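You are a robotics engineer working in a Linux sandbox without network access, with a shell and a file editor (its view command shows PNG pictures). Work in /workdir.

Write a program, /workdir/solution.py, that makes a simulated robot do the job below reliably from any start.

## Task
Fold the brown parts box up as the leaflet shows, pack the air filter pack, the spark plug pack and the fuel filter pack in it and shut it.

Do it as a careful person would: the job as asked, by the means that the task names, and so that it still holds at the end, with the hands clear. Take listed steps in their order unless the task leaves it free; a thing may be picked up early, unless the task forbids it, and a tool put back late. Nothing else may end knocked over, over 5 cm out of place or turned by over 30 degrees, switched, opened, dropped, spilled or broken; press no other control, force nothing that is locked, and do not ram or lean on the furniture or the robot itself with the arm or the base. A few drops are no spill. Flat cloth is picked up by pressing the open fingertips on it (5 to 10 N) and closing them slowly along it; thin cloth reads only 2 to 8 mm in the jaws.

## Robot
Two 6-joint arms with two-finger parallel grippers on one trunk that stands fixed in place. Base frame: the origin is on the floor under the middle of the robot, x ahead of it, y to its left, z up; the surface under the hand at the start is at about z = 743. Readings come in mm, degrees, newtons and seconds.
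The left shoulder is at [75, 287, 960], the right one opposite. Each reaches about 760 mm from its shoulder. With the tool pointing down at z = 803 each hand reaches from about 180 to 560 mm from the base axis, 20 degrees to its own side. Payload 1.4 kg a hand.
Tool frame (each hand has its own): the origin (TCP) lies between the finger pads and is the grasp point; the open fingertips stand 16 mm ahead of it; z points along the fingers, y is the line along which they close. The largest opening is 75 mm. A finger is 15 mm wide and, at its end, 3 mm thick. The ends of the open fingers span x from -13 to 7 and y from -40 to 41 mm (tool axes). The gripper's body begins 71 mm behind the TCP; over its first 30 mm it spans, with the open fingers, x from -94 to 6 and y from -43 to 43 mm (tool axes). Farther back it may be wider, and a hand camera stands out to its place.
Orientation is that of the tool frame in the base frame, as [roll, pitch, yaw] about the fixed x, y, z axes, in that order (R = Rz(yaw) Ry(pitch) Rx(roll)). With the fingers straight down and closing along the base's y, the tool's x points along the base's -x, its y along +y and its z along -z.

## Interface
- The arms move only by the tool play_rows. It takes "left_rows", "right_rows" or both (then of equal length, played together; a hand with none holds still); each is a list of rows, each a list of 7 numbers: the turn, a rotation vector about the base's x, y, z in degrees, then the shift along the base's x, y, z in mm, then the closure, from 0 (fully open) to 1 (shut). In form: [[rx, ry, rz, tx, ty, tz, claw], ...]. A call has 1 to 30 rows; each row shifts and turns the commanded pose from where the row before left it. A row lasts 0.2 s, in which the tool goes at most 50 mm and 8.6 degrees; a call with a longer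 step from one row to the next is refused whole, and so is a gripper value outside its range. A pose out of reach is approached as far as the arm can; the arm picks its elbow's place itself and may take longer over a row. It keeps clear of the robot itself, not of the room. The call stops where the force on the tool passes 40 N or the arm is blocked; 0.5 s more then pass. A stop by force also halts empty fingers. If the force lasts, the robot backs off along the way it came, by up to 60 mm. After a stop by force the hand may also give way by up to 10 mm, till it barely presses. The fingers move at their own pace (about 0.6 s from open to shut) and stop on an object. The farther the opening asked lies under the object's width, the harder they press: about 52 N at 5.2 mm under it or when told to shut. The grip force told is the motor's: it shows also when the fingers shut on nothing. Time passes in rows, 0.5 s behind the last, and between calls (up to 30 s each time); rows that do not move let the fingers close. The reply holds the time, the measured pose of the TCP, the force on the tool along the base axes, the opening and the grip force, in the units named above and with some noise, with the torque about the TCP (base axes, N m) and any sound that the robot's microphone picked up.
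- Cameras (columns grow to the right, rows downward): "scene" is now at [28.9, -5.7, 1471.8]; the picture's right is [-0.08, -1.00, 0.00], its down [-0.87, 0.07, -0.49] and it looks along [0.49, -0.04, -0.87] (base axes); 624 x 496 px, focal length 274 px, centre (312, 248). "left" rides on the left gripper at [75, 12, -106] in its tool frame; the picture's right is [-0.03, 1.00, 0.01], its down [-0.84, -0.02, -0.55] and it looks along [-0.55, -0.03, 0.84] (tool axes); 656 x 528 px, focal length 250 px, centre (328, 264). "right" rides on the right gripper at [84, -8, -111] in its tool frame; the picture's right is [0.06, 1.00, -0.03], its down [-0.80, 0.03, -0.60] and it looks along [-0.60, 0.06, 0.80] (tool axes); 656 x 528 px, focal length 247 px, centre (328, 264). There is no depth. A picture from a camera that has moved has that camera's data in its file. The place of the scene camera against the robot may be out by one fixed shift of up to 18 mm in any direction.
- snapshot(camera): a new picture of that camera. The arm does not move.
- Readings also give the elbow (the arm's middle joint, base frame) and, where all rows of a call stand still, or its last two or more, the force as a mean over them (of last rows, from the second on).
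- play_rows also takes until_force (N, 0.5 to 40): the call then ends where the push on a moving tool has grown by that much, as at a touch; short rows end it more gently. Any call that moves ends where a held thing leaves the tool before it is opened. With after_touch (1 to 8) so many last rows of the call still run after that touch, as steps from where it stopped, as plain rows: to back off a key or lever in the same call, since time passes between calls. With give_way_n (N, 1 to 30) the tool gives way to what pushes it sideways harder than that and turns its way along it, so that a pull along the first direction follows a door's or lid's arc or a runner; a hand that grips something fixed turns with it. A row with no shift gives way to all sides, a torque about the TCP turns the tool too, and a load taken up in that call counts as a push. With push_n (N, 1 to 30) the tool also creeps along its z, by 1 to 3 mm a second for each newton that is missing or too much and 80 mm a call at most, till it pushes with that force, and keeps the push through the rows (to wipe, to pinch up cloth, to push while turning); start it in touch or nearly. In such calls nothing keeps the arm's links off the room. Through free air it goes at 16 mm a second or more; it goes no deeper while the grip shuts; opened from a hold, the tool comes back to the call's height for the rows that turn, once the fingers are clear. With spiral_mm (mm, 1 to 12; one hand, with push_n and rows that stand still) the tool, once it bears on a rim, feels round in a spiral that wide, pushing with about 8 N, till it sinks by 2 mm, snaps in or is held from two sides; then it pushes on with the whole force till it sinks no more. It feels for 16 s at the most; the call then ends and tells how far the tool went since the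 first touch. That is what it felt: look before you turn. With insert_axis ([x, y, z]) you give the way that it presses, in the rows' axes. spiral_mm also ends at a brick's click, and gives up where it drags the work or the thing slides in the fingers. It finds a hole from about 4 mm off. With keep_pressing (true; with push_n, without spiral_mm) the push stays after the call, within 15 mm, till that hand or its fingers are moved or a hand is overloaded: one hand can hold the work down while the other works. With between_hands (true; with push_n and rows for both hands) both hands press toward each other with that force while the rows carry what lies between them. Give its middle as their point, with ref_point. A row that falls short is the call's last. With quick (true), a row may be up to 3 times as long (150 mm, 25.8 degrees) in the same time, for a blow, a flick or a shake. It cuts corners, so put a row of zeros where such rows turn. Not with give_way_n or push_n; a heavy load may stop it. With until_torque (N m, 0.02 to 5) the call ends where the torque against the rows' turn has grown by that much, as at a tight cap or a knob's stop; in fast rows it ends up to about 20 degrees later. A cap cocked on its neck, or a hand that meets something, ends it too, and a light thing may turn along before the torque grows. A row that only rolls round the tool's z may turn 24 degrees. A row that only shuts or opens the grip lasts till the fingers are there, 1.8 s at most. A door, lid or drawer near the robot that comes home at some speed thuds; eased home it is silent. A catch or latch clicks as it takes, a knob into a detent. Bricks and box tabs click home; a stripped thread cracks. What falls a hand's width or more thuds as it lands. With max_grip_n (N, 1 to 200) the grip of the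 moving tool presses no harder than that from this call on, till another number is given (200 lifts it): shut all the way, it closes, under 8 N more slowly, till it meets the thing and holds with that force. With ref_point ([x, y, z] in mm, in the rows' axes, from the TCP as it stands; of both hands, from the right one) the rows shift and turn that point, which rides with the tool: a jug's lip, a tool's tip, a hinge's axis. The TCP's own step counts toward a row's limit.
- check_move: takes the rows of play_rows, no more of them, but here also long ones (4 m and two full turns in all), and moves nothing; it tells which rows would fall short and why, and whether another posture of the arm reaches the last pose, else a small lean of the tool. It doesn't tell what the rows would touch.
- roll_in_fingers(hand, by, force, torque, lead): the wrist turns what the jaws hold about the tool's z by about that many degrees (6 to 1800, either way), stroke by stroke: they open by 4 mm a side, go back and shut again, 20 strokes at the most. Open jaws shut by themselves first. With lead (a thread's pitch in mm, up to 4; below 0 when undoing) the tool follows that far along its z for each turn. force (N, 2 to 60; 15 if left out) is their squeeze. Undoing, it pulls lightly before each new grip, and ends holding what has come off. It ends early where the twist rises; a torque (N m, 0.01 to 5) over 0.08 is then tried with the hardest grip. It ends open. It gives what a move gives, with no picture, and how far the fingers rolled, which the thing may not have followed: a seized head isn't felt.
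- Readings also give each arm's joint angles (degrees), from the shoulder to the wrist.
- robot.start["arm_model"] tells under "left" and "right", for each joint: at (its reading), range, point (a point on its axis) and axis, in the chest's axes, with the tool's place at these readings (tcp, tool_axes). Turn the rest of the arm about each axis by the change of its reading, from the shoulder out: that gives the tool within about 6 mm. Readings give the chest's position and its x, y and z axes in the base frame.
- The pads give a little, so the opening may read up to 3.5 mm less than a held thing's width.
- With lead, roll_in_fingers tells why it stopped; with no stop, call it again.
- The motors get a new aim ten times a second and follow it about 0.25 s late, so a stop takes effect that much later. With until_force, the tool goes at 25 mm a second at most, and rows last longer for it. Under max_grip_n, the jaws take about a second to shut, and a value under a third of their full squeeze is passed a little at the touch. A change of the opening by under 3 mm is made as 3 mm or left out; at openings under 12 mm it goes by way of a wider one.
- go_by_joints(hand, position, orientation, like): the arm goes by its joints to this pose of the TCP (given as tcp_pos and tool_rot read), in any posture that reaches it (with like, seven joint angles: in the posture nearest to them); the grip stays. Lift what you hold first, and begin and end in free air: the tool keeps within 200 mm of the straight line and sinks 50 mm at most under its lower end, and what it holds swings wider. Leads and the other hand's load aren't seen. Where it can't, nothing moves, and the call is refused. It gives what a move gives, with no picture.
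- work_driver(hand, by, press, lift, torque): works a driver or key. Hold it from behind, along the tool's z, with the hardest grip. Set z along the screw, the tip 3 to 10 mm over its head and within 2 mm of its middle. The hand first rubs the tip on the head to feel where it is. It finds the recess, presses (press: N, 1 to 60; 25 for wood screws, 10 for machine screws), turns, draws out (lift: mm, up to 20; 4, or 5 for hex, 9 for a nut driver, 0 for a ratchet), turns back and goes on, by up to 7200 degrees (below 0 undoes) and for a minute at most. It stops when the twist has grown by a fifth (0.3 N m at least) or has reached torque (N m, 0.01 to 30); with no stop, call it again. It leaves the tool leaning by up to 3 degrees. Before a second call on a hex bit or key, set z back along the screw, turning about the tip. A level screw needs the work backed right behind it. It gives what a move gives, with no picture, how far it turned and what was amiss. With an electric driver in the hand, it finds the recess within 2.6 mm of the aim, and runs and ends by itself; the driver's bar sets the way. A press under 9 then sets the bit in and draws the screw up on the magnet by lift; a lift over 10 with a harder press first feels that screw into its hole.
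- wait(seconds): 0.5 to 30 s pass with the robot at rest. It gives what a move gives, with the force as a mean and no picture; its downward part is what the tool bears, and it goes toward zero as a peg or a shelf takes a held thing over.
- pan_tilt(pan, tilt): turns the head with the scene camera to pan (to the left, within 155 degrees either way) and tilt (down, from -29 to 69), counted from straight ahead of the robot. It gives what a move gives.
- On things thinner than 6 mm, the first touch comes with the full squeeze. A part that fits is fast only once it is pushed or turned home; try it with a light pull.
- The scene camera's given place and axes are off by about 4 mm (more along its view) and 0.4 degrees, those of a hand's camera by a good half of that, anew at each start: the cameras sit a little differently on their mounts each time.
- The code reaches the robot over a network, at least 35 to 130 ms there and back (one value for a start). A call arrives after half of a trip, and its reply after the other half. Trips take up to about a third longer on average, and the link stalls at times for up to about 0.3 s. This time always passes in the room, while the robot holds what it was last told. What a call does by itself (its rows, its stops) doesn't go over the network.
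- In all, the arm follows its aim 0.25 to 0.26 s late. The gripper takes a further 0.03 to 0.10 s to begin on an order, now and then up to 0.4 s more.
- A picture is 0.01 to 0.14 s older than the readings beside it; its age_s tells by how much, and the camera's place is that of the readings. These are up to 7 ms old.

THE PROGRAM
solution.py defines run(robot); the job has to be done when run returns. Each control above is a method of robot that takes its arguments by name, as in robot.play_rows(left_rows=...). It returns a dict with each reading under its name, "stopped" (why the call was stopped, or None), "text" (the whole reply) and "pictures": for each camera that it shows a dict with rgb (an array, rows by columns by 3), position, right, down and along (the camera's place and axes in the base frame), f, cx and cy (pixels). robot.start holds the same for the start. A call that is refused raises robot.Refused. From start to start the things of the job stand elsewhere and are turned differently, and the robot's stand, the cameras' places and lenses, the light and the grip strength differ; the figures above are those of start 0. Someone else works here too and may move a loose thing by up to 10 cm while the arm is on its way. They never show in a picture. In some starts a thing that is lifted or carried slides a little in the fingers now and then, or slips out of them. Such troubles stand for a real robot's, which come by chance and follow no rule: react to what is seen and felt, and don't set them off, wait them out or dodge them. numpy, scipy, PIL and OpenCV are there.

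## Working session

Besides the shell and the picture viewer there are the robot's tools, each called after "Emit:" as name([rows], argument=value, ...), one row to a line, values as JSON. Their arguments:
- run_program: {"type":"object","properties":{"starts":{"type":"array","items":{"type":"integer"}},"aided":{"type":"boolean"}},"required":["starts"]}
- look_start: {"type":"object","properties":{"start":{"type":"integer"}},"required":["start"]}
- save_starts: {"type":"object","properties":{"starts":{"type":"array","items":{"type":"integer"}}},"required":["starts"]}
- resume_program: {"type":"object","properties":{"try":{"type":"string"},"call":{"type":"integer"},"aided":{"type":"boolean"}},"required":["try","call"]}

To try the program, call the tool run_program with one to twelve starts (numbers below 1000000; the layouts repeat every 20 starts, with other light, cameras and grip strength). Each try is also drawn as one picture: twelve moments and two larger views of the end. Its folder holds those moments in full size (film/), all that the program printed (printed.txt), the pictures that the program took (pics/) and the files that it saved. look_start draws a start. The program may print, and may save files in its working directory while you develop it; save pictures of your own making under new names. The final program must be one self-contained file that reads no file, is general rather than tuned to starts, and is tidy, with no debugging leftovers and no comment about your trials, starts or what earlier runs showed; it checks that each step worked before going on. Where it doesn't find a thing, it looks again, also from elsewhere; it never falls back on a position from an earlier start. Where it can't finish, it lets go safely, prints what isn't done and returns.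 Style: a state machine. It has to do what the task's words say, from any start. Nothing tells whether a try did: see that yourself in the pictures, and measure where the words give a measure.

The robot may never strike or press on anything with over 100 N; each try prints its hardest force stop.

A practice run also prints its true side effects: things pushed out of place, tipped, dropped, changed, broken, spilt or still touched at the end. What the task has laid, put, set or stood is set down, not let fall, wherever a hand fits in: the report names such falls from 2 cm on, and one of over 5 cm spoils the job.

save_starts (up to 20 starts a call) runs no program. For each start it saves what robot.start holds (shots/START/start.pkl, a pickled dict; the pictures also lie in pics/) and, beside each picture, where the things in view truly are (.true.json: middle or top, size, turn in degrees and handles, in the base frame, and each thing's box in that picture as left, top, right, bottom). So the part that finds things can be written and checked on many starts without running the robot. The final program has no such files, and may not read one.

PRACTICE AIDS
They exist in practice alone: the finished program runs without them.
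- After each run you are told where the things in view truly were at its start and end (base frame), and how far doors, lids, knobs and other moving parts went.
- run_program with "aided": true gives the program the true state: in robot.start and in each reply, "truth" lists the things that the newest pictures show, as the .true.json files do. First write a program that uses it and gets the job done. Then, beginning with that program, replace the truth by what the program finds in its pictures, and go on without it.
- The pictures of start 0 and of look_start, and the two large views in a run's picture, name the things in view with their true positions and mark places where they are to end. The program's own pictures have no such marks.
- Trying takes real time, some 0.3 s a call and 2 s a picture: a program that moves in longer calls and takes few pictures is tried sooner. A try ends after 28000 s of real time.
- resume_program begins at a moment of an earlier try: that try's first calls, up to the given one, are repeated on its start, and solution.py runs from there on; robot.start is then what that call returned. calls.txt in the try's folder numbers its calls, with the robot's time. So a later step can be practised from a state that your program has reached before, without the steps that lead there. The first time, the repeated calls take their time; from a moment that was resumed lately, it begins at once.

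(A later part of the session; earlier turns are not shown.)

```bash
cd /workdir && cat src/work.py
```

```text
# ---- The workplace ----

BENCH_Z = 742.0
SAFE = 120.0         # fingertip height over the card at which the hands travel
PARKED = (250, 420, 970)
DRAG_FLEX = 3.0      # how far a dragged fingertip trails its readings
WORK_POSES = [(390, -85, 0)] + [(x, y, yaw) for x in range(380, 411, 5) for y in range(-130, -39, 15) for yaw in range(-9, 10, 3)]
FAR_STANDS = ((-45, (15, 10), (0, (10, 100), 170)), (-10, (25, 0), (40, (-110, 200), 120)))
NEAR_STANDS = ((-45, (15, 10), (0, (10, 100), 150)), (-90, (0, 10), (100, (-80, 80), 70)),
               (0, (10, 0), (-30, (-110, 140), 80)), (-90, (0, 25), (-100, (-30, 30), 60)))


def hand_frame(yaw=0.0, lean=(0.0, 0.0)):
    """Tool orientation: turned by yaw about the vertical, then its fingers swung toward +x and +y by lean."""
    return rot([lean[1], -lean[0], 0]) @ rz(yaw) @ DOWN


def open_finger(R, toward, opening=OPENING):
    """Tip of the open finger that lies toward this direction."""
    return np.array([3.0, np.sign(R[:, 1] @ toward) * opening / 2, 16.0])


def set_of(angle):
    """The angle to which a crease springs back from a fold."""
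    return max(0.0, 0.54 * (angle - 9))


def panel_length(name):
    """How far a panel reaches from its crease."""
    _, point, away, outline = PANELS[name]
    return float(((np.array(outline) - point) @ away).max())


class Crease:
    """Polar coordinates about a panel's crease, in the box frame."""

    def __init__(self, name, angles, along=0.0):
        parent, point, away, _ = PANELS[name]
        T = panel_poses(angles)[parent]
        self.origin = apply(T, [*(np.array(point) + along * np.abs(away[::-1])), 0])
        self.out, self.up = T[:3, :3] @ [*away, 0], T[:3, 2]

    def radial(self, angle):
        return self.out * np.cos(np.radians(angle)) + self.up * np.sin(np.radians(angle))

    def tangent(self, angle):
        return self.radial(angle + 90)

    def point(self, angle, radius, off=THICK / 2):
        """A point on the panel's outer face."""
        return self.origin + radius * self.radial(angle) - off * self.tangent(angle)

    def polar(self, p, off=THICK / 2):
        a, b = (p - self.origin) @ self.out, (p - self.origin) @ self.up
        radius = np.hypot(a, b)
        return (np.degrees(np.arctan2(b, a) + off / radius) + 90) % 360 - 90, radius


class Stance:
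    """How a hand stands to a panel that it pushes with the finger lying toward the given direction."""

    def __init__(self, R, toward, radius, width=OPENING, press=0.0, lift=0.0):
        self.R, self.radius, self.width, self.press, self.lift = R, radius, width, press, lift
        self.finger = open_finger(R, toward, width)


class Workplace:
    """The two hands at the box. The box frame has x away from the robot and y toward the lid."""

    def __init__(self, robot):
        self.rig = Rig(robot)
        self.arm = self.rig.arm
        self.scene_fix = np.zeros(6)
        self.bench = None
        self.box = pose([0, 0, BENCH_Z])
        self.angles = dict.fromkeys(NAMES[1:], 0.0)
        self.flip = np.eye(3)            # mirrors the tool where the box frame is a mirrored one
        self.fore, self.aft = "right", "left"

    def set_box(self, place):
        mirrored = np.cos(np.radians(place[3])) < 0
        self.box = flat_pose(place) @ np.diag([-1.0 if mirrored else 1.0, 1, 1, 1])
        self.flip = np.diag([1.0, -1.0 if mirrored else 1.0, 1.0])
        self.fore, self.aft = ("left", "right") if mirrored else ("right", "left")

    @staticmethod
    def place_of(box):
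        return np.r_[box[:3, 3], np.degrees(np.arctan2(-box[0, 1], box[1, 1]))]

    def before_robot(self, x, y, yaw):
        """A box frame before the robot, with y and yaw counted toward the lid's side."""
        return np.diag([1.0, self.flip[1, 1], 1, 1]) @ flat_pose([x, y, self.box[2, 3], yaw])

    def other(self, hand):
        return self.aft if hand == self.fore else self.fore

    def end(self, hand):
        """The way along the box's y that this hand's shoulder lies."""
        return -1 if hand == self.fore else 1

    def across(self, hand, lean_x=0.0, lean_in=0.0):
        """Orientation with the jaws across the box and the camera toward the hand's shoulder."""
        return hand_frame(-90 * self.end(hand), (lean_x, -lean_in * self.end(hand)))

    def way(self, p, R, local=TIP, push=None, claw=None, frame=None, **more):
        """A way point given in the box frame."""
        B = self.box if frame is None else frame
        A, local = B[:3, :3], self.flip @ local
        return Way(tool_at(apply(B, p), A @ R @ self.flip, local), claw, None if push is None else A @ push, local, **more)

    def tip(self, hand, local=TIP):
        return apply(inv(self.box) @ self.arm[hand].true_pose(), self.flip @ local)

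    # Moving about

    def leaning(self, hand, T):
        """The pose, leaned as far as it takes to reach it."""
        arm = self.arm[hand]
        return next((P for P in arm.leans(T, TIP, 40) if arm.solve_anew(P) is not None), T)

    def rise(self, hand, height=SAFE):
        T = self.arm[hand].goal()
        lack = self.box[2, 3] + height - apply(T, TIP)[2]
        if lack > 1:
            self.rig.move(hand, [Way(T), Way(self.leaning(hand, pose(UP * lack) @ T), exact=False)])

    def fly(self, hand, T, claw=None):
        q = self.arm[hand].solve_anew(T)
        if q is None:
            raise Trouble(f"the {hand} hand cannot reach {np.round(T[:3, 3])}")
        if not self.rig.play({hand: self.rig.joint_track(hand, q, claw)}) and self.rig.stopped:
            raise Trouble(f"the {hand} hand was stopped on its way: {self.rig.stopped}")

    def hover(self, hand, p, R, local=TIP, claw=None, height=40.0, safe=SAFE):
        """Takes the hand up, over and down to stand above a point."""
        self.rise(hand, safe)
        self.fly(hand, self.leaning(hand, self.way([p[0], p[1], max(safe, p[2] + height)], R, local).T), claw)
        self.rig.move(hand, [self.way(p + UP * height, R, local, exact=False), Way(rows=1)])

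    def park(self, *hands, claw=None, safe=SAFE, spot=PARKED):
        tracks = {}
        for hand in hands:
            arm = self.arm[hand]
            q = arm.solve_anew(pose(np.multiply(spot, (1, arm.side, 1)), DOWN))
            if np.abs(q - arm.q).max() > 4 or claw not in (None, arm.claw):
                self.rise(hand, safe)
                tracks[hand] = self.rig.joint_track(hand, q, claw)
        if tracks:
            self.rig.play(tracks)

    def hold(self, hand, xy, R, force=25.0):
        """Presses the shut fingers on a flat panel."""
        p = np.array([*xy, THICK / 2])
        self.hover(hand, p, R, claw=1.0, height=45.0)
        for share in (1.0, 0.8, 0.6):
            if self.rig.move(hand, [self.way(p + UP * 6, R), self.way(p - UP * 2, R, rows=2), self.way(p, R, push=-UP * force * share)]):
                break
        note("hold", hand, self.tip(hand) - p, self.arm[hand].force)
        if not -28 < self.tip(hand)[2] < 10:
            raise Trouble("the holding finger does not rest on the card")

    def let_go(self, hand):
        """Eases a press off and lifts the hand a little."""
        T = self.arm[hand].goal()
        self.rig.move(hand, [Way(T), Way(pose(UP * 30) @ T, step=6, exact=False)])

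    def withdraw(self, hand):
        """Lets go of whatever the hand presses or pinches and takes it clear."""
        arm = self.arm[hand]
        if self.tip(hand)[2] < SAFE + 60:
            pinching = arm.width > OPENING * (1 - arm.claw) + 1.5
            claw = max(0.0, 1 - (arm.width + 20) / OPENING) if pinching else None
            self.rig.move(hand, [Way(arm.true_pose(), exact=False), Way(claw=claw), Way(rows=3)], max_grip_n=200)
            self.let_go(hand)
        self.park(hand)

    def steer(self, hand, steps, lag=np.zeros(3)):
        """Takes a fingertip through (point, orientation, fingertip, closure) steps, making up for how far it yields."""
        for p, R, local, claw in steps:
            self.rig.move(hand, [self.way(p + lag, R, local, claw=claw, step=10, rows=2)])
            lag = np.clip(lag + 0.8 * (p - self.tip(hand, local)), -15, 15)
        return lag

    # Looking

    def look(self, camera):
        view = self.rig.look(camera)
        view.fix, view.bench = self.scene_fix, self.bench
        for hand in set(HANDS) - {camera}:
            view.hide(self.arm[hand])
        return view

    def look_around(self):
        """Pictures of the head camera, one way after the other, and then again with the hands elsewhere."""
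        for spot in (PARKED, (300, 170, 1010)):
            self.park(*HANDS, spot=spot)
            for pan, tilt in ((0, 62), (35, 62), (-35, 62), (0, 48), (70, 62), (-70, 62)):
                self.rig.take(self.rig.robot.pan_tilt(pan=pan, tilt=tilt))
                yield self.look("scene")

    def locate(self, view, slid=3.0, loose=None):
        """Fits the box's place, the hand's errors and some fold angles to a picture; gives the share that fits."""
        loose = loose or {}
        base = view.arm.base_offset if view.arm else np.zeros(6)

        def model(x):
            angles = {**self.angles, **{n: self.angles[n] + d for n, d in zip(loose, x[9:])}}
            return self.box @ pose([x[0], x[1], 0], rz(x[2])), base + x[3:9], angles

        def poses(x):
            box, offset, angles = model(x)
            return inv(view.camera(offset)) @ box @ stacked_poses(angles)

        sigma = np.r_[slid, slid, slid / 2.5, 2 * WANDER_SIGMA, list(loose.values())]
        x = np.zeros(len(sigma))
        for reach in ((24, 16, 10, 5, 3) if view.arm else (9, 6, 4, 3, 3))[0 if slid > 6 else 2:]:
            matches, sought = match_edges(view, poses(x), reach)
            x, e = gauss_newton(lambda x: misses(view, poses(x), matches), x, 0, sigma, max(0.6, reach / 5))
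        share = (np.abs(e) < 1.2).sum() / max(sought, 40)
        note("locate", view.name, round(share, 2), sought, x[:3], dict(zip(loose, x[9:].round().tolist())))
        if share > 0.45:
            self.box, offset, self.angles = model(x)
            if view.arm:
                view.arm.offset = offset
        return share

    def sight_box(self, hand, slid=3.0, loose=None):
        """Makes sure of the box's place just before a hand works on it."""
        view = self.look(hand)
        if self.locate(view, slid, loose) < 0.55 and self.locate(view, 8.0, loose) < 0.35:
            raise Trouble("the box is not where it was")

    def judge(self, view, ranges):
        """The fold angles, out of a range for each of some panels, that fit a picture best."""
        choices = [dict(zip(ranges, angles)) for angles in itertools.product(*ranges.values())]
        shapes = [{**self.angles, **choice} for choice in choices]
        to_camera, panels = inv(view.camera()) @ self.box, [NAMES.index(name) for name in ranges]
        edges = np.array([edge_evidence(view, to_camera @ stacked_poses(shape), panels) for shape in shapes])
        best = choices[np.argmax(0.15 * edges - 100 * region_costs(view, self.box, shapes))]
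        note("judge", view.name, best)
        return best

    def confirm(self, hand, name):
        """Looks, if need be a second time from elsewhere, whether a panel has stayed where it was folded to."""
        for again in (False, True):
            if again:
                self.rise(hand, SAFE + 60)
            view = self.look(hand)
            self.locate(view)
            seen = self.judge(view, {name: range(-45 * ("ear" in name), 121, 5)})[name]
            if seen > self.angles[name] - 25:
                return
        self.angles[name] = seen
        raise Trouble(f"the panel {name} stands at only {seen} degrees")

    def find_box(self):
        """Finds the box with the head camera; gives the picture."""
        for view in self.look_around():
            found, share = find_blank(view, self.box[2, 3], self.angles)
            note("blank", found, share)
            if share > 0.25:
                known = self.box
                self.set_box(found)
                if self.bench is None and Survey(self.arm, found, self.scene_fix).add(view) or self.bench and self.locate(view, 7.0) > 0.45:
                    return view
                self.set_box(self.place_of(known))
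        raise Trouble("the box is not to be seen")

    def calibrate(self, view, frame, stands):
        """Finds the hands' and cameras' errors from pictures of the flat blank, beginning with the head camera's."""
        survey = Survey(self.arm, self.place_of(self.box), self.scene_fix)
        survey.add(view)
        for hand in (self.aft, self.fore):
            e, seen = self.end(hand), 0
            for yaw, lean, (x, y, z) in stands:
                self.fly(hand, self.leaning(hand, self.way((x, y[e > 0], z), hand_frame(yaw * e, (lean[0], -lean[1] * e)), frame=frame).T), 0.0)
                self.rig.rest()
                seen += survey.add(self.look(hand))
            self.park(hand)
            note("calibrate", hand, seen, self.arm[hand].offset, self.arm[hand].mount, survey.place)
            if seen < len(stands) / 2:
                raise Trouble(f"the {hand} camera does not see the box where it was")
        self.scene_fix = survey.scene
        self.set_box(survey.place)

    # Sliding the card

    def choose_work_pose(self):
        """The pose within both hands' reach at which the bench bears the box and nothing stands in the way."""
        borne = np.array([[-80, -20, 0], [-70, 235, 0], [-15, -125, 0], [0, 265, 0]])
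        swept = np.vstack([OUTLINE[::6] + 15 * OUTWARD[::6], [[130, 400, 0], [130, -270, 0], [60, 400, 0]]])

        def cost(place):
            B = self.before_robot(*place)
            return (np.linalg.norm((np.array(place) - WORK_POSES[0]) * [1, 0.3, 2])
                    + 6 * max(0, 16 - self.bench.depth(apply(B, borne)).min()) + 3 * max(0, 12 - self.bench.room(apply(B, swept)).min()))

        return self.before_robot(*min(WORK_POSES, key=cost))

    def on_the_way(self, goal, t):
        """The box frame part way to a goal, turning about the blank's middle."""
        middle = pose([0, 70, 0])
        return self.box @ middle @ between(np.eye(4), inv(self.box @ middle) @ goal @ middle, t) @ inv(middle)

    def drag_spot(self, hand, frames):
        """A spot on the card and an orientation with which this hand can follow it through the frames."""
        level = self.before_robot(0, 0, 0)
        rows = (220, 255, 190) if hand == self.aft else (-45, -110, -165)
        places = [(x, y) for x in (0, -60, 60, -115) for y in rows if abs(x) < 90 or y > -130]
        for lean in (5, 20, -12, 32):
            for x, y in [(0, max(rows[0], -10))] if any(self.angles.values()) else places:
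                R, spots = self.across(hand, lean, 15), np.array([apply(B, [x, y, THICK / 2]) for B in frames])
                ways = [self.way(apply(inv(level), p) + d, R, frame=level) for p in spots for d in ((20, -20 * self.end(hand), 0), (-12, 0, 45))]
                if self.bench.depth(spots).min() > 20 and all(self.arm[hand].solve_anew(w.T) is not None for w in ways):
                    return (x, y), level[:3, :3] @ R
        return None

    def slide(self, goal, force=10.0):
        """Drags the card toward a new pose under two pressing fingertips."""
        for part in (1.0, 0.5, 0.25):
            grips = {hand: self.drag_spot(hand, [self.on_the_way(goal, t * part) for t in (0, 0.5, 1)]) for hand in HANDS}
            if all(grips.values()):
                break
        else:
            raise Trouble("the flat box lies out of reach")
        note("slide", part, [g[0] for g in grips.values()])
        turn = {hand: self.box[:3, :3].T @ R for hand, (_, R) in grips.items()}
        for hand in HANDS:
            self.hold(hand, grips[hand][0], turn[hand], force)
        spots = {hand: self.tip(hand) * LEVEL + UP * THICK / 2 for hand in HANDS}

        def spot(hand, t):
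            return apply(inv(self.box) @ self.on_the_way(goal, t * part), spots[hand])

        travel = {hand: spot(hand, 1) - spots[hand] for hand in HANDS}
        heading = {hand: travel[hand] / max(np.linalg.norm(travel[hand]), 12.0) for hand in HANDS}
        drag = {hand: 0.4 * force * heading[hand] for hand in HANDS}
        legs = int(max(map(np.linalg.norm, travel.values())) / 40) + 1
        for shares in np.split(np.linspace(0, 1, 4 * legs + 1)[1:], legs) + [(1, 1)] * 3:
            self.rig.play({hand: self.rig.track(hand, [self.way(spot(hand, t), turn[hand], push=drag[hand] - UP * force, exact=False)
                                                       for t in shares]) for hand in HANDS})
            for hand in HANDS:
                drag[hand] += 0.12 * (spot(hand, shares[-1]) + DRAG_FLEX * heading[hand] - self.tip(hand)) * LEVEL
                drag[hand] /= max(1.0, np.linalg.norm(drag[hand]) / (0.9 * force))
        note("slid", *travel.values(), *drag.values(), *[spot(h, 1) - self.tip(h) for h in HANDS], *[self.arm[h].force for h in HANDS])
        for hand in HANDS:
            p, R = self.tip(hand) * LEVEL + UP * THICK / 2, turn[hand]
            self.rig.move(hand, [self.way(p, R, push=-UP * force, rows=2), self.way(p, R), self.way(p + UP * 45, R, exact=False)])
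```

```bash
cd /workdir && cat src/fold.py
```

```text
# ---- Folding ----

FRONT_WALL = np.array([0, -78.0, 28.0])
PIN = 27.0           # force with which a finger pins the card


def sign_of(name):
    return {"+": 1, "-": -1}.get(name[-1], 0)


def lid_lifting(a):
    return Stance(hand_frame(0, (0, -38)), (0, -1, 0), np.interp(a, (10, 50, 90), (197, 190, 172)), 0.0)


def lid_closing(a):
    return Stance(hand_frame(0, (0, -36)), (0, -1, 0), min(116, 53 / np.sin(np.radians(max(a, 1)))), np.interp(a, (5, 25), (0, OPENING)))


class Folder(Workplace):
    """The folding moves."""

    def __init__(self, robot):
        super().__init__(robot)
        self.jammed = set()              # ears that have caught on the edge of a wall

    def pry(self, name, hand, along, tilt=36.0):
        """Gives a flat panel its first set: one finger pins its parent while the other lifts its edge, briskly, before it creeps off."""
        crease, arm = Crease(name, self.angles, along), self.arm[hand]
        spot = crease.origin + crease.out * (panel_length(name) / 2 + 34.5 - OPENING) + UP * THICK / 2

        def R(a):
            return hand_frame(0, crease.out[:2] * a) @ DOWN @ upright

        def pin(a, width, down, lift, **more):
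            way = self.way(spot, R(a), open_finger(R(0), -crease.out, width), -UP * down, **more)
            way.also = (self.flip @ open_finger(R(0), crease.out, width), self.box[:3, :3] @ crease.tangent(a) * lift)
            return way

        for lean in (0, 6, 12, 18):
            upright = self.across(hand, 0, lean) if sign_of(name) else hand_frame(0, (lean, 0))
            if arm.solve_anew(pose([6, 0, 0]) @ pin(-2.5, OPENING, 0, 0).T) is not None:
                break
        self.hover(hand, spot, R(-2.5), open_finger(R(0), -crease.out), claw=0.0)
        self.sight_box(hand)
        self.rig.move(hand, [self.way(spot + UP * 9, R(-2.5), open_finger(R(0), -crease.out)), pin(-2.5, OPENING, 0, 0, rows=3)])
        for attempt in range(3):
            self.rig.move(hand, [pin(-2.5, OPENING, PIN - 8, -10, rows=3)])
            self.rig.move(hand, [pin(-2.5, OPENING - 10, PIN, -6, claw=0.4), pin(-2.5, OPENING - 10, PIN, -6, rows=6)], max_grip_n=20)
            width = arm.width
            steps = [pin(a, width - a ** 2 / 200, PIN, min(a, 5.0), exact=False) for a in np.linspace(0, tilt, 6)]
            self.rig.play({hand: [self.rig.track(hand, [step])[-1] for step in steps]})
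            reached = crease.polar(self.tip(hand, open_finger(R(0), crease.out, arm.width)))[0]
            held = arm.width > max(width - 12, 48) or attempt > 0 and width < 54
            note("pry", width, arm.width, round(reached), self.tip(hand, open_finger(R(0), -crease.out, arm.width)) - spot)
            note.truth(self, hand)
            self.rig.move(hand, [pin(tilt - 4, OPENING, PIN, 2, claw=0.0, exact=False), pin(5, OPENING, PIN, 0, exact=False)])
            if held:
                break
        self.rig.move(hand, [pin(5, OPENING, 0, 0)], max_grip_n=200)
        self.angles[name] = set_of(min(reached, 50) - 9 * (name == "inner"))
        self.rise(hand)

    def on_arc(self, crease, stance, angle, force=0.0, **more):
        s = stance(angle)
        push = crease.tangent(angle - 5) * force - crease.radial(angle - 5) * s.press
        return self.way(crease.point(angle, s.radius) + UP * s.lift, s.R, s.finger, push, 1 - s.width / OPENING, **more)

    def crank(self, hand, crease, stance, stop, force=1.5, most=16.0, stride=16.0):
        """Pushes a panel round its crease, with as much force as it asks for; gives the angle reached and the force."""
        angle = crease.polar(self.tip(hand, stance(0).finger))[0]
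        for _ in range(36):
            aim = min(angle + stride, stop + 4)
            self.rig.move(hand, [self.on_arc(crease, stance, aim, force, rows=2)])
            angle = crease.polar(self.tip(hand, stance(aim).finger))[0]
            note("%.0f/%.0f" % (angle, force), end="")
            if angle > stop - 2 or force >= most:
                break
            force = float(np.clip(force + np.clip(0.15 * (aim - angle - 3), -1.5, 2.0), 0.0, most))
        note()
        return angle, force

    def overfold(self, name, hand, along, stop, most):
        """Folds a pried panel over its parent and lets it spring back."""
        crease, length, s = Crease(name, self.angles, along), panel_length(name), sign_of(name)

        def stance(a):
            radius, press = length - 11 * np.sin(np.radians(np.clip(a + 10, 0, 90))), np.interp(a, (25, 60), (3, 0))
            if s == 0:
                return Stance(hand_frame(0, (0, -np.interp(a, (60, 150), (36, 20)))), -crease.out, radius, 0.0, press)
            R = self.across(hand, -s * np.interp(a, (40, 100), (10, 7)), np.interp(a, (40, 120), (18, 28)))
            return Stance(R, crease.out, radius, OPENING, press)

        outset, edge = stance(0), crease.point(0, length * np.cos(np.radians(self.angles[name])))
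        self.hover(hand, edge + crease.out * 14, outset.R, outset.finger, 1 - outset.width / OPENING)
        self.sight_box(hand, loose={name: 8})
        self.rig.move(hand, [self.way(edge + crease.out * 14 + UP * 6, outset.R, outset.finger, exact=False),
                             self.way(edge + crease.out * 8, outset.R, outset.finger, rows=2, exact=False),
                             self.way(edge, outset.R, outset.finger, -crease.out * 3, rows=3, exact=False)])
        angle, force = self.crank(hand, crease, stance, stop, 2.0, most)
        note.truth(self, hand)
        self.rig.move(hand, [self.on_arc(crease, stance, a, min(force, 6) * max(0, a - 80) / 100) for a in np.arange(angle - 8, 60, -10)])
        self.rise(hand)
        if force < 1:
            self.angles[name] = 0.0
            raise Trouble(f"the finger has missed the panel {name}")
        self.angles[name] = set_of(min(angle + 10, 176))
        if angle < stop - 18:
            self.angles[name] = min(self.angles[name], 45.0)
            raise Trouble(f"the panel {name} has stuck at {angle:.0f} degrees")

    def fold_side(self, name):
        s = sign_of(name)
        hand, holder = (self.fore, self.aft)[::s]
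        self.park(hand)
        self.hold(holder, (-45 * s, 40 * s), self.across(holder, 15 if s > 0 else -8, 35), 27.0)
        self.overfold(name, hand, -55 * s, 158.0, 16.0)
        self.angles.update({"fear" + name[-1]: -35.0, "bear" + name[-1]: -35.0})
        R = self.across(hand, 10 * s, 26)
        self.hover(hand, np.array([68 * s, -55 * s, 38]), R, claw=1.0)
        self.rig.move(hand, [self.way((x * s, -55 * s, z), R, step=10, rows=2) for x, z in ((68, 38), (112, 38), (112, 38), (88, 40), (88, 70))])
        self.angles[name] -= 12
        self.park(hand)
        self.let_go(holder)

    def fold_ear(self, name, hand, stop):
        """Leads an ear round by its lower edge, far enough that it stays square to its side, and stands that side up."""
        s, e, side = sign_of(name), self.end(hand), "side" + name[-1]
        crease = Crease(name, {side: 90}, s * (96.5 + 11))

        def stance(a):
            flatten = np.interp(a, (-25, -10, 20, 40), (0, 1, 1, 0)) * (name in self.jammed)      # the other finger holds the wall down
            R = self.across(hand, -s * (np.interp(a, (50, 120), (9, 0)) - 18 * flatten), 26)
            return Stance(R, (s, 0, 0), np.interp(a, (20, 90, 160), (48, 35, 40)), lift=np.interp(a, (10, 80, 150), (0, 8, 3)) - 4 * flatten)

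        outset = stance(0)
        self.hover(hand, crease.point(-70, outset.radius), outset.R, outset.finger, claw=0.0, height=65)
        self.sight_box(hand, loose={side: 8, name: 8})
        self.rig.move(hand, [self.on_arc(crease, stance, a, step=20, exact=False) for a in (-70, -55, -40)])
        angle, _ = self.crank(hand, crease, stance, stop, 1.0, 6.0)
        note.truth(self, hand)
        self.angles[name] = set_of(angle + 10)
        R = self.across(hand, 3 * s, 26)
        nudge = ((122, 100, 25), (122, 62, 30), (95, 62, 30), (104, 62, 30), (106, 62, 70))
        self.rig.move(hand, [self.on_arc(crease, stance, a) for a in (135, 115, 95, 70, 45, 15) if a < angle]
                      + [self.way((s * x, e * y, z), R, outset.finger, step=15) for x, y, z in nudge])
        self.angles[side] = 86.0
        self.rise(hand)
        if angle < stop - 25:
            self.jammed.add(name)
            raise Trouble(f"the ear {name} has stuck at {angle:.0f} degrees")
        self.confirm(hand, name)

    def roll_front(self):
        """Raises the front wall and rolls the inner wall down over the ears; the other hand holds the floor."""
        hand, wall, roll = self.fore, Crease("front", {}), Crease("rim", {"front": 90})
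        roll.origin = roll.origin + (0, 3.5, 2.5)
        span = wall.polar(apply(panel_poses(self.angles)["inner"], [0, -193.5, 0]))[1]

        def lifting(a):
            return Stance(hand_frame(0, (0, np.interp(a, (30, 90), (36, 26)))), (0, 1, 0), span - np.interp(a, (5, 60), (7, 12)),
                          np.interp(a, (30, 70), (0, 54)), np.interp(a, (25, 50), (2.0, 0)))

        def rolling(a):
            lean = np.interp(a, (0, 80, 160), (26, 16, 0))
            width = min(54.0, (roll.point(a, 43)[1] + 83.5) / np.cos(np.radians(lean))) if a > 80 else 54.0
            return Stance(hand_frame(0, (0, lean)), (0, 1, 0), 43.0, width)

        outset = lifting(0)
        self.hover(hand, wall.point(0, 125), outset.R, outset.finger, claw=1.0)
        self.sight_box(hand, loose={"inner": 8})
        self.rig.move(hand, [self.way(wall.point(0, 125) + UP * 3, outset.R, outset.finger),
                             self.way(wall.point(0, 106) + UP * 1, outset.R, outset.finger, (0, 2, 0), rows=3)])
        _, force = self.crank(hand, wall, lifting, 88, 1.0, 8.0, 9.0)
        note.truth(self, hand)
        angle, force = self.crank(hand, roll, rolling, 100, force, 20.0)
        note("roll", np.array(roll.polar(self.tip(hand, rolling(angle).finger))))
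        if angle < 95:
            raise Trouble("the inner wall does not roll over")
        self.rig.move(hand, [self.way(roll.point(a, 43), rolling(a).R, rolling(a).finger, -UP * force, 1 - rolling(a).width / OPENING, rows=3)
                             for a in (115, 130, 145)], max_grip_n=25)
        self.rig.move(hand, [self.way((0, -70, 9), hand_frame(), push=-UP * 3, rows=3)])
        for grip in (25, 35, 200):
            self.rig.move(hand, [self.way((0, -77, 10), hand_frame(), claw=1.0, rows=2), Way(rows=5)], max_grip_n=grip)
            note("pinch", self.arm[hand].width, self.tip(hand))
        note.truth(self, hand)
        if not 4 < self.arm[hand].width < 14 or self.tip(hand)[2] > 30:
            raise Trouble("the front wall is not rolled up between the fingers")
        self.angles.update(dict.fromkeys(("front", "rim", "inner", "fear+", "fear-", "side+", "side-"), 90.0))

    def latch_front(self):
        """Rocks the pinched front wall until both its tabs have clicked into their slots."""
        hand, p = self.fore, np.array([0, -77.0, 14.0])
        for lean, down, grip in ((0, 20, 200), (-6, 20, 200), (-12, 20, 200), (-12, 20, 25), (-17, 22, 25)):
            if self.rig.clicks >= 2:
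                break
            way = self.way(p, hand_frame(0, (0, lean)), claw=1.0, push=-UP * down, rows=3)
            self.rig.move(hand, [way, way], max_grip_n=grip)
            note("latch", lean, self.arm[hand].width, self.tip(hand), self.rig.clicks)
        self.rig.move(hand, [Way(claw=0.5, rows=3), self.way(p, hand_frame(), rows=3)], max_grip_n=200)
        self.rise(hand)

    def press_down(self, hand, p, R, force):
        """Presses the shut fingers on a point; gives the height at which they come to rest."""
        self.rig.move(hand, [self.way(p + UP * 25, R), self.way(p, R, step=6), self.way(p, R, push=-UP * force, rows=3), self.way(p, R, push=-UP * force, rows=2)])
        height = self.tip(hand)[2]
        note("press", self.tip(hand))
        self.let_go(hand)
        return height

    def clamp(self):
        """Holds the tray by its front wall."""
        hand = self.fore
        self.hover(hand, FRONT_WALL, hand_frame(), claw=0.55, height=55)
        self.sight_box(hand)
        self.rig.move(hand, [self.way(FRONT_WALL, hand_frame(), step=15), Way(claw=1.0, rows=4), Way(rows=3),
                             self.way(FRONT_WALL, hand_frame(0, (0, -3)), push=-UP * 15)], max_grip_n=200)
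        note("wall", self.arm[hand].width)
        if not 4 < self.arm[hand].width < 14:
            raise Trouble("the front wall is not between the fingers")

    def unclamp(self):
        self.rig.move(self.fore, [self.way(FRONT_WALL, hand_frame()), Way(claw=0.55, rows=3), self.way(FRONT_WALL + UP * 55, hand_frame())])

    def fold_lid_panel(self, name):
        s = sign_of(name)
        self.park(self.aft)
        self.hold(self.fore, (-40 * s, 160 if s else 170), self.across(self.fore, 5 + 8 * s, 32))
        self.overfold(name, self.aft, 255 * abs(s), 176.0 if s else 120.0, 9.0)
        self.let_go(self.fore)

    def lift_lid(self):
        """Gives the back wall its first set by lifting the lid at its flap."""
        hand, back = self.aft, Crease("back", {})
        grasp = Crease("flap", {}).point(self.angles["flap"], 24, 0)

        def carried(a, lean=None, **more):
            return self.way(back.point(a, 206.5, 0), hand_frame(0, (0, min(a, 12) if lean is None else lean)), np.array([0, 0, 24.0]), **more)

        self.hover(hand, grasp, hand_frame(), claw=0.25)
        self.rig.move(hand, [self.way((*grasp[:2], 8), hand_frame()), carried(0, claw=1.0, rows=4), Way(rows=9)], max_grip_n=15)
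        note("flap", self.arm[hand].width)
        self.rig.move(hand, [carried(a) for a in range(4, 53, 4)])
        held = self.arm[hand].width > 1
        note("flap", self.arm[hand].width)
        note.truth(self, self.fore)
        self.rig.move(hand, [carried(a) for a in range(46, 19, -6)] + [carried(18, 0), carried(18, 0, claw=0.6, rows=3)])
        self.rig.move(hand, [self.way((0, 255, 155), hand_frame())], max_grip_n=200)
        if not held:
            raise Trouble("the flap has slipped out of the fingers")
        self.angles["back"] = 18.0

    def raise_back(self):
        """Folds the back wall up with a finger under the lid, and leaves that finger there."""
        hand, back, lid, R = self.aft, Crease("back", {}), Crease("lid", {"back": 90}), lid_lifting(0).R
        self.fly(hand, self.leaning(hand, self.way((0, 330, 150), R).T), 1.0)
        self.rig.move(hand, [self.way((0, 310, 8), R, exact=False), self.on_arc(back, lid_lifting, 2, rows=3)])
        self.crank(hand, back, lid_lifting, 95, 0.5, 5.0, 6.0)
        self.crank(hand, lid, lid_closing, max(24, self.angles["lid"] + 10), 1.5, 6.0, 7.0)
        note.truth(self, self.fore)
        self.rig.move(hand, [self.on_arc(back, lid_lifting, a) for a in (90, 80, 70, 60)])
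        self.angles.update(back=52.0, lid=max(12.0, self.angles["lid"]))

    def swing_lid(self):
        """Swings the lid over; the front hand then takes it between its fingers and tucks the flap in."""
        hand, guide = self.aft, self.fore
        back, lid = Crease("back", {}), Crease("lid", {"back": 90})
        slope = hand_frame(0, (0, 45))

        def fork(a, radius, width, lean):
            R = hand_frame(0, (0, lean))
            return lid.point(a, radius), R, open_finger(R, (0, 1, 0), width), 1 - width / OPENING

        self.rig.move(guide, [self.way((0, -100, 75), slope, claw=1.0), self.way((0, -95, 46), slope), self.way((0, -85.5, 45), slope, rows=2)])
        self.rig.move(hand, [self.on_arc(back, lid_lifting, a, 0.5) for a in range(65, 100, 5)]
                      + [self.on_arc(lid, lid_closing, a, 1.5) for a in range(18, 63, 4)])
        note.truth(self, guide)
        p, R, finger, claw = fork(44, 140, OPENING, 12)
        self.rig.move(guide, [self.way((0, -125, 55), slope), self.way((0, -130, 175), R), self.way(p + UP * 15, R, finger, claw=claw, rows=3)])
        lag = self.steer(guide, [fork(a, 140, OPENING, 8) for a in (56, 64, 67, 67)])
        self.rig.move(hand, [self.way((0, 85, 38), lid_closing(0).R, claw=1.0, rows=6)])
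        lag = self.steer(guide, [fork(66, 141, 48, 8), fork(66, 130, 46, 12), fork(66, 118, 44, 18)] + [fork(65, r, 44, 20) for r in (109, 103, 103)], lag)
        note("lag", lag)
        note.truth(self, guide)
        lag = self.steer(guide, [fork(a, 103, 44, 20) for a in (70, 74, 77, 78)], lag)
        note("lag", lag)
        note.truth(self, guide)
        self.steer(guide, [fork(79, 109, 60, 16), fork(79, 113, OPENING, 10)], lag * UP)
        note.truth(self, guide)
        self.let_go(hand)
        self.let_go(guide)
        self.angles.update(back=87, lid=84, flap=90)
```

```bash
cd /workdir && cat src/pack.py src/find.py
```

```text
# ---- Packing ----

PACK_GRIP = 12.0
CARRY = 85.0         # height of a carried pack's underside
SLOTS = {"air filter pack": -2.0, "spark plug pack": -57.0, "fuel filter pack": 56.0}


def grasp(pack, turn, pitch, roll):
    """Tool pose in the pack's frame; a positive pitch leans the hand toward its camera."""
    return tool_at([0, 0, pack.size[2] - 10 + abs(roll) / 5], rz(turn) @ DOWN @ ry(-pitch) @ rx(roll), np.array([0, 0, 8.0]))


def raised(T, height):
    return pose(UP * height) @ T


class Packer(Folder):
    """The moves with the packs."""

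    def __init__(self, robot):
        super().__init__(robot)
        self.packs = {}
        self.load = None                 # the hand that holds a pack, and the pose in which it took it
        self.decoys = []                 # places where something only had a pack's colour

    def seek(self, names):
        """Finds packs with the head camera; it looks on until each shows clearly."""
        best = {}
        for view in self.look_around():
            for name in names:
                found = [pack for pack in find_packs(view, name, self.box[2, 3])
                         if sum(n == name and gap(T, pack.T)[0] < 30 for n, T in self.decoys) < 2]
                if found and (name not in best or found[0].misfit < best[name].misfit):
                    best[name] = found[0]
                    note("seek", name, found[0].T[:2, 3], found[0].size, round(found[0].misfit, 1), len(found))
            if len(best) == len(names) and all(pack.misfit < 3.2 for pack in best.values()):
                break
        self.packs.update(best)
        self.park(*HANDS)
        if len(best) < len(names):
            raise Trouble(f"the {min(set(names) - set(best))} is not to be seen")

    def plan_grasp(self, pack, goals, boxed, hands=HANDS):
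        """The easiest hand, grasp and goal with which a pack can be taken to one of the goals."""
        body = np.array([[x, y, -80] for x in (-100, 110) for y in (-50, 50)])

        def cost(choice):
            hand, how = choice
            crowded = np.clip(10 - self.bench.room(apply(pack.T @ grasp(pack, *how), body)), 0, 40).sum()
            return abs(how[1]) + 3 * abs(how[2]) + 0.4 * crowded + (self.arm[hand].side * pack.T[1, 3] < 0) * 15

        def fits(hand, T):
            return all(self.arm[hand].solve_anew(pose(d) @ T) is not None for d in ((-5, 0, 0), (5, 0, CARRY)))

        choices = [(hand, (turn, pitch, roll)) for hand in hands for turn in (0, 180)
                   for pitch in range(-10 if boxed else -40, 31, 10) for roll in (0, -8, 8, -16, 16)]
        for hand, how in sorted(choices, key=cost):
            if gap(pack.T, pose(self.arm[hand].chain.point[0]))[0] < 740 and fits(hand, pack.T @ grasp(pack, *how)):
                for goal in (T @ pose(R=rz(turn)) for T in goals for turn in (0, 180)):
                    if fits(hand, goal @ grasp(pack, *how[:2], 0)):
                        return hand, how, goal
        return None

    def sight(self, hand, name, near):
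        """The pack as this hand's camera sees it, turned like the given pose; None if it doesn't."""
        for pack in find_packs(self.look(hand), name, self.box[2, 3]):
            if gap(pack.T, near)[0] < 140:
                pack.T = pack.T @ pose(R=rz(180 * (gap(pack.T, near)[1] > 90)))
                note("sight", name, pack.T[:2, 3], np.array(gap(pack.T, near)), pack.size, round(pack.misfit, 1))
                return pack
        return None

    def reach(self, hand, T, height):
        """Comes down on a pose from above, making up for how far the hand trails; gives the height that is lacking."""
        arm, lag = self.arm[hand], np.zeros(3)
        for _ in range(2):
            self.rig.move(hand, [Way(pose(lag) @ raised(T, height), step=15, rows=2, exact=False)])
            lag = np.clip(lag + 0.8 * (raised(T, height) - arm.true_pose())[:3, 3], -6, 6)
        self.rig.move(hand, [Way(pose(lag) @ T, step=7, exact=False)])
        return arm.true_pose()[2, 3] - T[2, 3]

    def pick(self, name, goals, boxed):
        """Takes a pack up; gives the hand, and the pose in which it is to set the pack down."""
        pack, hands = self.packs[name], HANDS
        for _ in range(4):
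            plan = self.plan_grasp(pack, goals, boxed, hands)
            if plan is None:
                raise Trouble(f"the {name} lies out of reach")
            hand, how, goal = plan
            hands, expected, over = (hand,), pack.T, raised(pack.T @ grasp(pack, *how), CARRY)
            self.fly(hand, over, 0.0)
            self.rig.rest()
            pack = self.sight(hand, name, expected)
            if pack is None:
                self.decoys.append((name, expected))
                raise Trouble(f"the {name} is not where it was seen")
            if gap(pack.T, expected)[0] < 12 and gap(pack.T, expected)[1] < 10:
                break
        note("pick", hand, how)
        arm, T = self.arm[hand], pack.T @ grasp(pack, *how)
        self.rig.grip(hand, max(0.0, 1 - (pack.size[1] + 24) / OPENING))
        if self.reach(hand, T, 26) > 7:
            raise Trouble(f"a finger has landed on the {name}")
        self.rig.move(hand, [Way(claw=1.0), Way(rows=9)], max_grip_n=PACK_GRIP)
        note("width", arm.width, pack.size[1])
        if abs(arm.width - pack.size[1] + 1) > 6:
            self.release(hand)
            raise Trouble(f"the {name} is not between the fingers")
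        self.load = hand, T
        return hand, goal @ grasp(pack, *how[:2], 0)

    def release(self, hand):
        arm = self.arm[hand]
        self.load, self.rig.carrying = None, False
        self.rig.move(hand, [Way(claw=max(0.0, 1 - (arm.width + 9) / OPENING)), Way(rows=4)])
        self.rig.move(hand, [Way(raised(arm.goal(), 25), step=7, exact=False), Way(raised(arm.goal(), CARRY), exact=False)], max_grip_n=200)

    def move_pack(self, name, goals, boxed=False):
        """Carries a pack to the first of the goals that can be reached; gives the pack as the hand then sees it."""
        hand, T = self.pick(name, goals, boxed)
        arm, width = self.arm[hand], self.arm[hand].width

        def check_hold():
            if arm.width < width - 6:
                self.load = None
                raise Trouble(f"the {name} has slipped out of the fingers")

        self.rig.carrying = True
        self.rig.move(hand, [Way(raised(arm.goal(), CARRY), step=15, exact=False)])
        check_hold()
        q = arm.solve_anew(raised(T, CARRY))
        if abs(q[0] - arm.q[0]) > 100:
            self.fly(hand, self.leaning(hand, pose([310, 310 * arm.side, T[2, 3] + CARRY], arm.chain.fk((q + arm.q) / 2)[:3, :3])))
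        self.fly(hand, raised(T, CARRY))
        check_hold()
        lack = self.reach(hand, T, 58 if boxed else 20)
        note("lack", round(lack, 1), arm.width)
        check_hold()
        if lack > 19:
            raise Trouble(f"the {name} has come down on something")
        self.release(hand)
        self.rig.rest()
        return self.sight(hand, name, T @ pose(R=DOWN))

    def put_back(self):
        """Returns a pack that is still in the fingers to where it was taken."""
        (hand, T), self.load = self.load, None
        if self.arm[hand].width > 12:
            self.rise(hand, CARRY + 15)
            self.fly(hand, raised(T, CARRY))
            self.reach(hand, T, 20)
        self.release(hand)

    def free_spots(self, name, busy):
        """Poses on the bare bench where a pack is out of the way and easy to take, the handiest first."""
        pack = self.packs[name]
        taken = busy | self.bench.cover([p.corners() for n, p in self.packs.items() if n != name], 24)
        outline = np.array([[x, y, 0] for x in (-0.5, -0.25, 0, 0.25, 0.5) for y in (-0.5, 0, 0.5)]) * pack.size
        spots = []
        for x, y, side, yaw in itertools.product(range(200, 661, 15), range(120, 601, 15), (-1, 1), (0, -45, 45, 90)):
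            T = flat_pose([x, y * side, self.box[2, 3], yaw])
            P = apply(T, outline)
            depth, room = self.bench.depth(P).min(), self.bench.room(P).min()
            if depth > 10 and room > 15 and np.hypot(x - 60, y - 300) < 600 and not taken[self.bench.cell(P)].any():
                tight = max(0, 25 - depth) + max(0, 40 - room) / 2
                spots.append((10 * tight + np.hypot(x - 390, y - 380) + 0.3 * gap(T, pack.T)[0] + abs(yaw) / 3, side, T))
        spots.sort(key=lambda spot: spot[0])
        return [T for side in np.sign(pack.T[1, 3]) * np.array([1, -1]) for T in [T for _, s, T in spots if s == side][:8]]

    def work_zone(self, *frames):
        """The cells that the card passes on its way through the frames, and those that the hands need round the last."""
        hands = apply(frames[-1], [[x, y, 0] for x in (-190, 190) for y in (-255, 385)])
        return self.bench.cover([shape for B in frames for shape in blank_shapes(B)], 14) | self.bench.cover([hands])

    def is_boxed(self, name, pack):
        """Whether a pack lies low in the tray, clear of the wings, the flap and the other packs' places."""
        corners = apply(inv(self.box), pack.corners())
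        return bool((np.abs(corners - [0, 3, 0]) < (86, 70, 40)).all()) and abs(corners[:, 0].mean() - SLOTS[name]) < 12

    def box_pack(self, name):
        """Lays a pack lengthwise in its third of the tray, by way of a better place if it lies awkwardly."""
        slot = pose(apply(self.box, [SLOTS[name], 0, 1]), self.box[:3, :3] @ rz(90) @ self.flip)
        if self.plan_grasp(self.packs[name], [slot], True) is None:
            self.move_pack(name, self.free_spots(name, self.work_zone(self.box)))
            self.seek([name])
        pack = self.move_pack(name, [slot], True)
        if pack is None or not self.is_boxed(name, pack):
            raise Trouble(f"the {name} is not seen to lie in its place in the box")


# ---- Packs and bench ----

PACKS = {"air filter pack": (96.0, 57.0, 22.0), "spark plug pack": (86.0, 26.0, 24.0), "fuel filter pack": (66.0, 32.0, 24.5)}
CUBE = np.array([[x, y, z] for x in (-0.5, 0.5) for y in (-0.5, 0.5) for z in (0, 1)])
COMPASS = np.array([[np.cos(a), np.sin(a)] for a in np.radians(np.arange(0, 360, 7.5))])


class Pack:
    """A cuboid lying on a level surface."""

    def __init__(self, x, z, misfit=0.0):
        self.T, self.size, self.misfit = flat_pose([x[0], x[1], z, x[2]]), np.array(x[3:6]), misfit

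    def corners(self, margin=0.0):
        return apply(self.T, CUBE * (self.size + [2 * margin, 2 * margin, 0]))


def coloured_patches(view, name):
    """The pixels of each patch with the pack's colour (orange, blue or green), by a loose and by a strict measure."""
    log = cv2.GaussianBlur(view.log, (0, 0), 0.7)
    a, b = log[..., 0] - log[..., 1], log[..., 1] - log[..., 2]
    excess = {"air": (a + 0.3 * b - 0.6) * (a > 0.38), "spark": (-a - b - 0.17) * (b < -0.05), "fuel": (-a - 0.13) * (b > 0.17)}[name.split()[0]]
    bridge, least = (9, 250) if view.arm else (3, 25)
    for level, thin in ((0.0, 1), (0.13, 3 if view.arm else 1)):
        mask = cv2.morphologyEx((excess > level).astype(np.uint8), cv2.MORPH_OPEN, np.ones((thin, thin), np.uint8))
        count, labels = cv2.connectedComponents(cv2.dilate(mask, np.ones((bridge, bridge), np.uint8)))
        for k in 1 + np.nonzero(np.bincount(labels[mask > 0], minlength=count)[1:] > least)[0]:
            yield np.argwhere((labels == k) & (mask > 0))[:, ::-1].astype(float)


def find_packs(view, name, z):
    """All things in the picture that have the pack's colour and shape, the best first."""
    to_camera, found = inv(view.camera()), []
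    for uv in coloured_patches(view, name):
        extent = (uv @ COMPASS.T).max(0) + 0.4
        (x, y), sides, yaw = cv2.minAreaRect(view.on_plane(uv, z + 14)[:, :2].astype(np.float32))
        if not 35 < max(sides) < 170 or np.hypot(x, y) > 900:
            continue

        def errors(p):
            return (view.pixels(apply(to_camera, Pack(p, z).corners())) @ COMPASS.T).max(0) + p[6] - extent

        length, width, height = PACKS[name]
        for size, odds in (((length, width, height), 0.0), ((length, height, width), 1.0), ((width, height, length), 1.5)):
            for turn in (0, 90):
                prior = np.array([x, y, yaw + turn, *size, 0.0])
                p, e = gauss_newton(errors, prior, prior, np.r_[50, 50, 40, 0.02 * np.array(size), 0.6], 2.0, 8)
                pixel = apply(to_camera, [x, y, z])[2] / view.f
                found.append(Pack(p, z, np.abs(e).mean() * pixel + 12 * np.abs(p[3:6] / size - 1).max() + odds))
    return sorted((pack for pack in found if pack.misfit < (5.0 if view.arm else 9.0)), key=lambda pack: pack.misfit)


class Bench:
    """A map of the bare bench top round the blank; the blank and the packs count as bare."""

    CELL = 3.0
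    ORIGIN = np.array([0.0, -750.0])

    def __init__(self, view, box, packs):
        self.z = box[2, 3]
        cells = np.stack(np.mgrid[:300, :500], -1) * self.CELL + self.ORIGIN
        top = sample(view.log, view.project(np.dstack([cells, np.full(cells.shape[:2], self.z)])), 0.0)
        top = cv2.GaussianBlur(top, (0, 0), 1.0)
        things = self.cover(blank_shapes(box) + [pack.corners(16) for pack in packs], 15) > 0
        ring = (self.cover(blank_shapes(box), 40) > 0) & ~things
        colour = np.median(top[ring & (top[..., 1] > np.median(top[ring][:, 1]))], 0)
        off = cv2.GaussianBlur(top - colour, (0, 0), 1.5)
        like = (np.abs(off.mean(2)) < 0.6) & (np.ptp(off, axis=2) < 0.14)
        smooth = np.hypot(*np.gradient(top.mean(2))) < 0.06
        bare = cv2.morphologyEx((like & smooth | things).astype(np.uint8), cv2.MORPH_OPEN, np.ones((7, 7), np.uint8))
        labels = cv2.connectedComponents(bare)[1]
        _, spots, stats, _ = cv2.connectedComponentsWithStats((labels != labels[self.cell(box[:3, 3])]).astype(np.uint8))
        bare = (spots == 0) | (stats[spots, cv2.CC_STAT_AREA] < 60)
        hull = cv2.fillConvexPoly(np.zeros(bare.shape, np.uint8), cv2.convexHull(np.argwhere(bare & ~things)[:, ::-1].astype(np.int32)), 1)
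        self.depths = self.signed(hull) + 3
        self.rooms = self.signed(bare & (hull > 0) | (np.maximum.accumulate(self.depths, 0) < 40)) + 3

    def depth(self, P):
        """How far inside the bench's edge these points lie."""
        return self.depths[self.cell(P)]

    def room(self, P):
        """How far they lie from whatever stands on the bench."""
        return self.rooms[self.cell(P)]

    def cell(self, P):
        index = np.clip(np.round((np.asarray(P)[..., :2] - self.ORIGIN) / self.CELL).astype(int), 0, [299, 499])
        return index[..., 0], index[..., 1]

    def cover(self, shapes, margin=0.0):
        """The cells within a margin of some convex shapes."""
        mask = np.zeros((300, 500), np.uint8)
        for corners in shapes:
            cv2.fillConvexPoly(mask, cv2.convexHull(np.stack(self.cell(corners)[::-1], -1).astype(np.int32)), 1)
        return (self.signed(mask) > -margin).astype(np.uint8)

    def signed(self, mask):
        """How far each cell lies inside the mask (mm)."""
        inside, outside = (cv2.distanceTransform(m.astype(np.uint8), cv2.DIST_L2, 5) for m in (mask > 0, mask == 0))
        return (np.minimum(inside, 300) - np.minimum(outside, 300)) * self.CELL


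def blank_shapes(box):
    return [apply(box, [(x, y, 0) for x, y in outline]) for _, _, _, outline in PANELS.values()]
```

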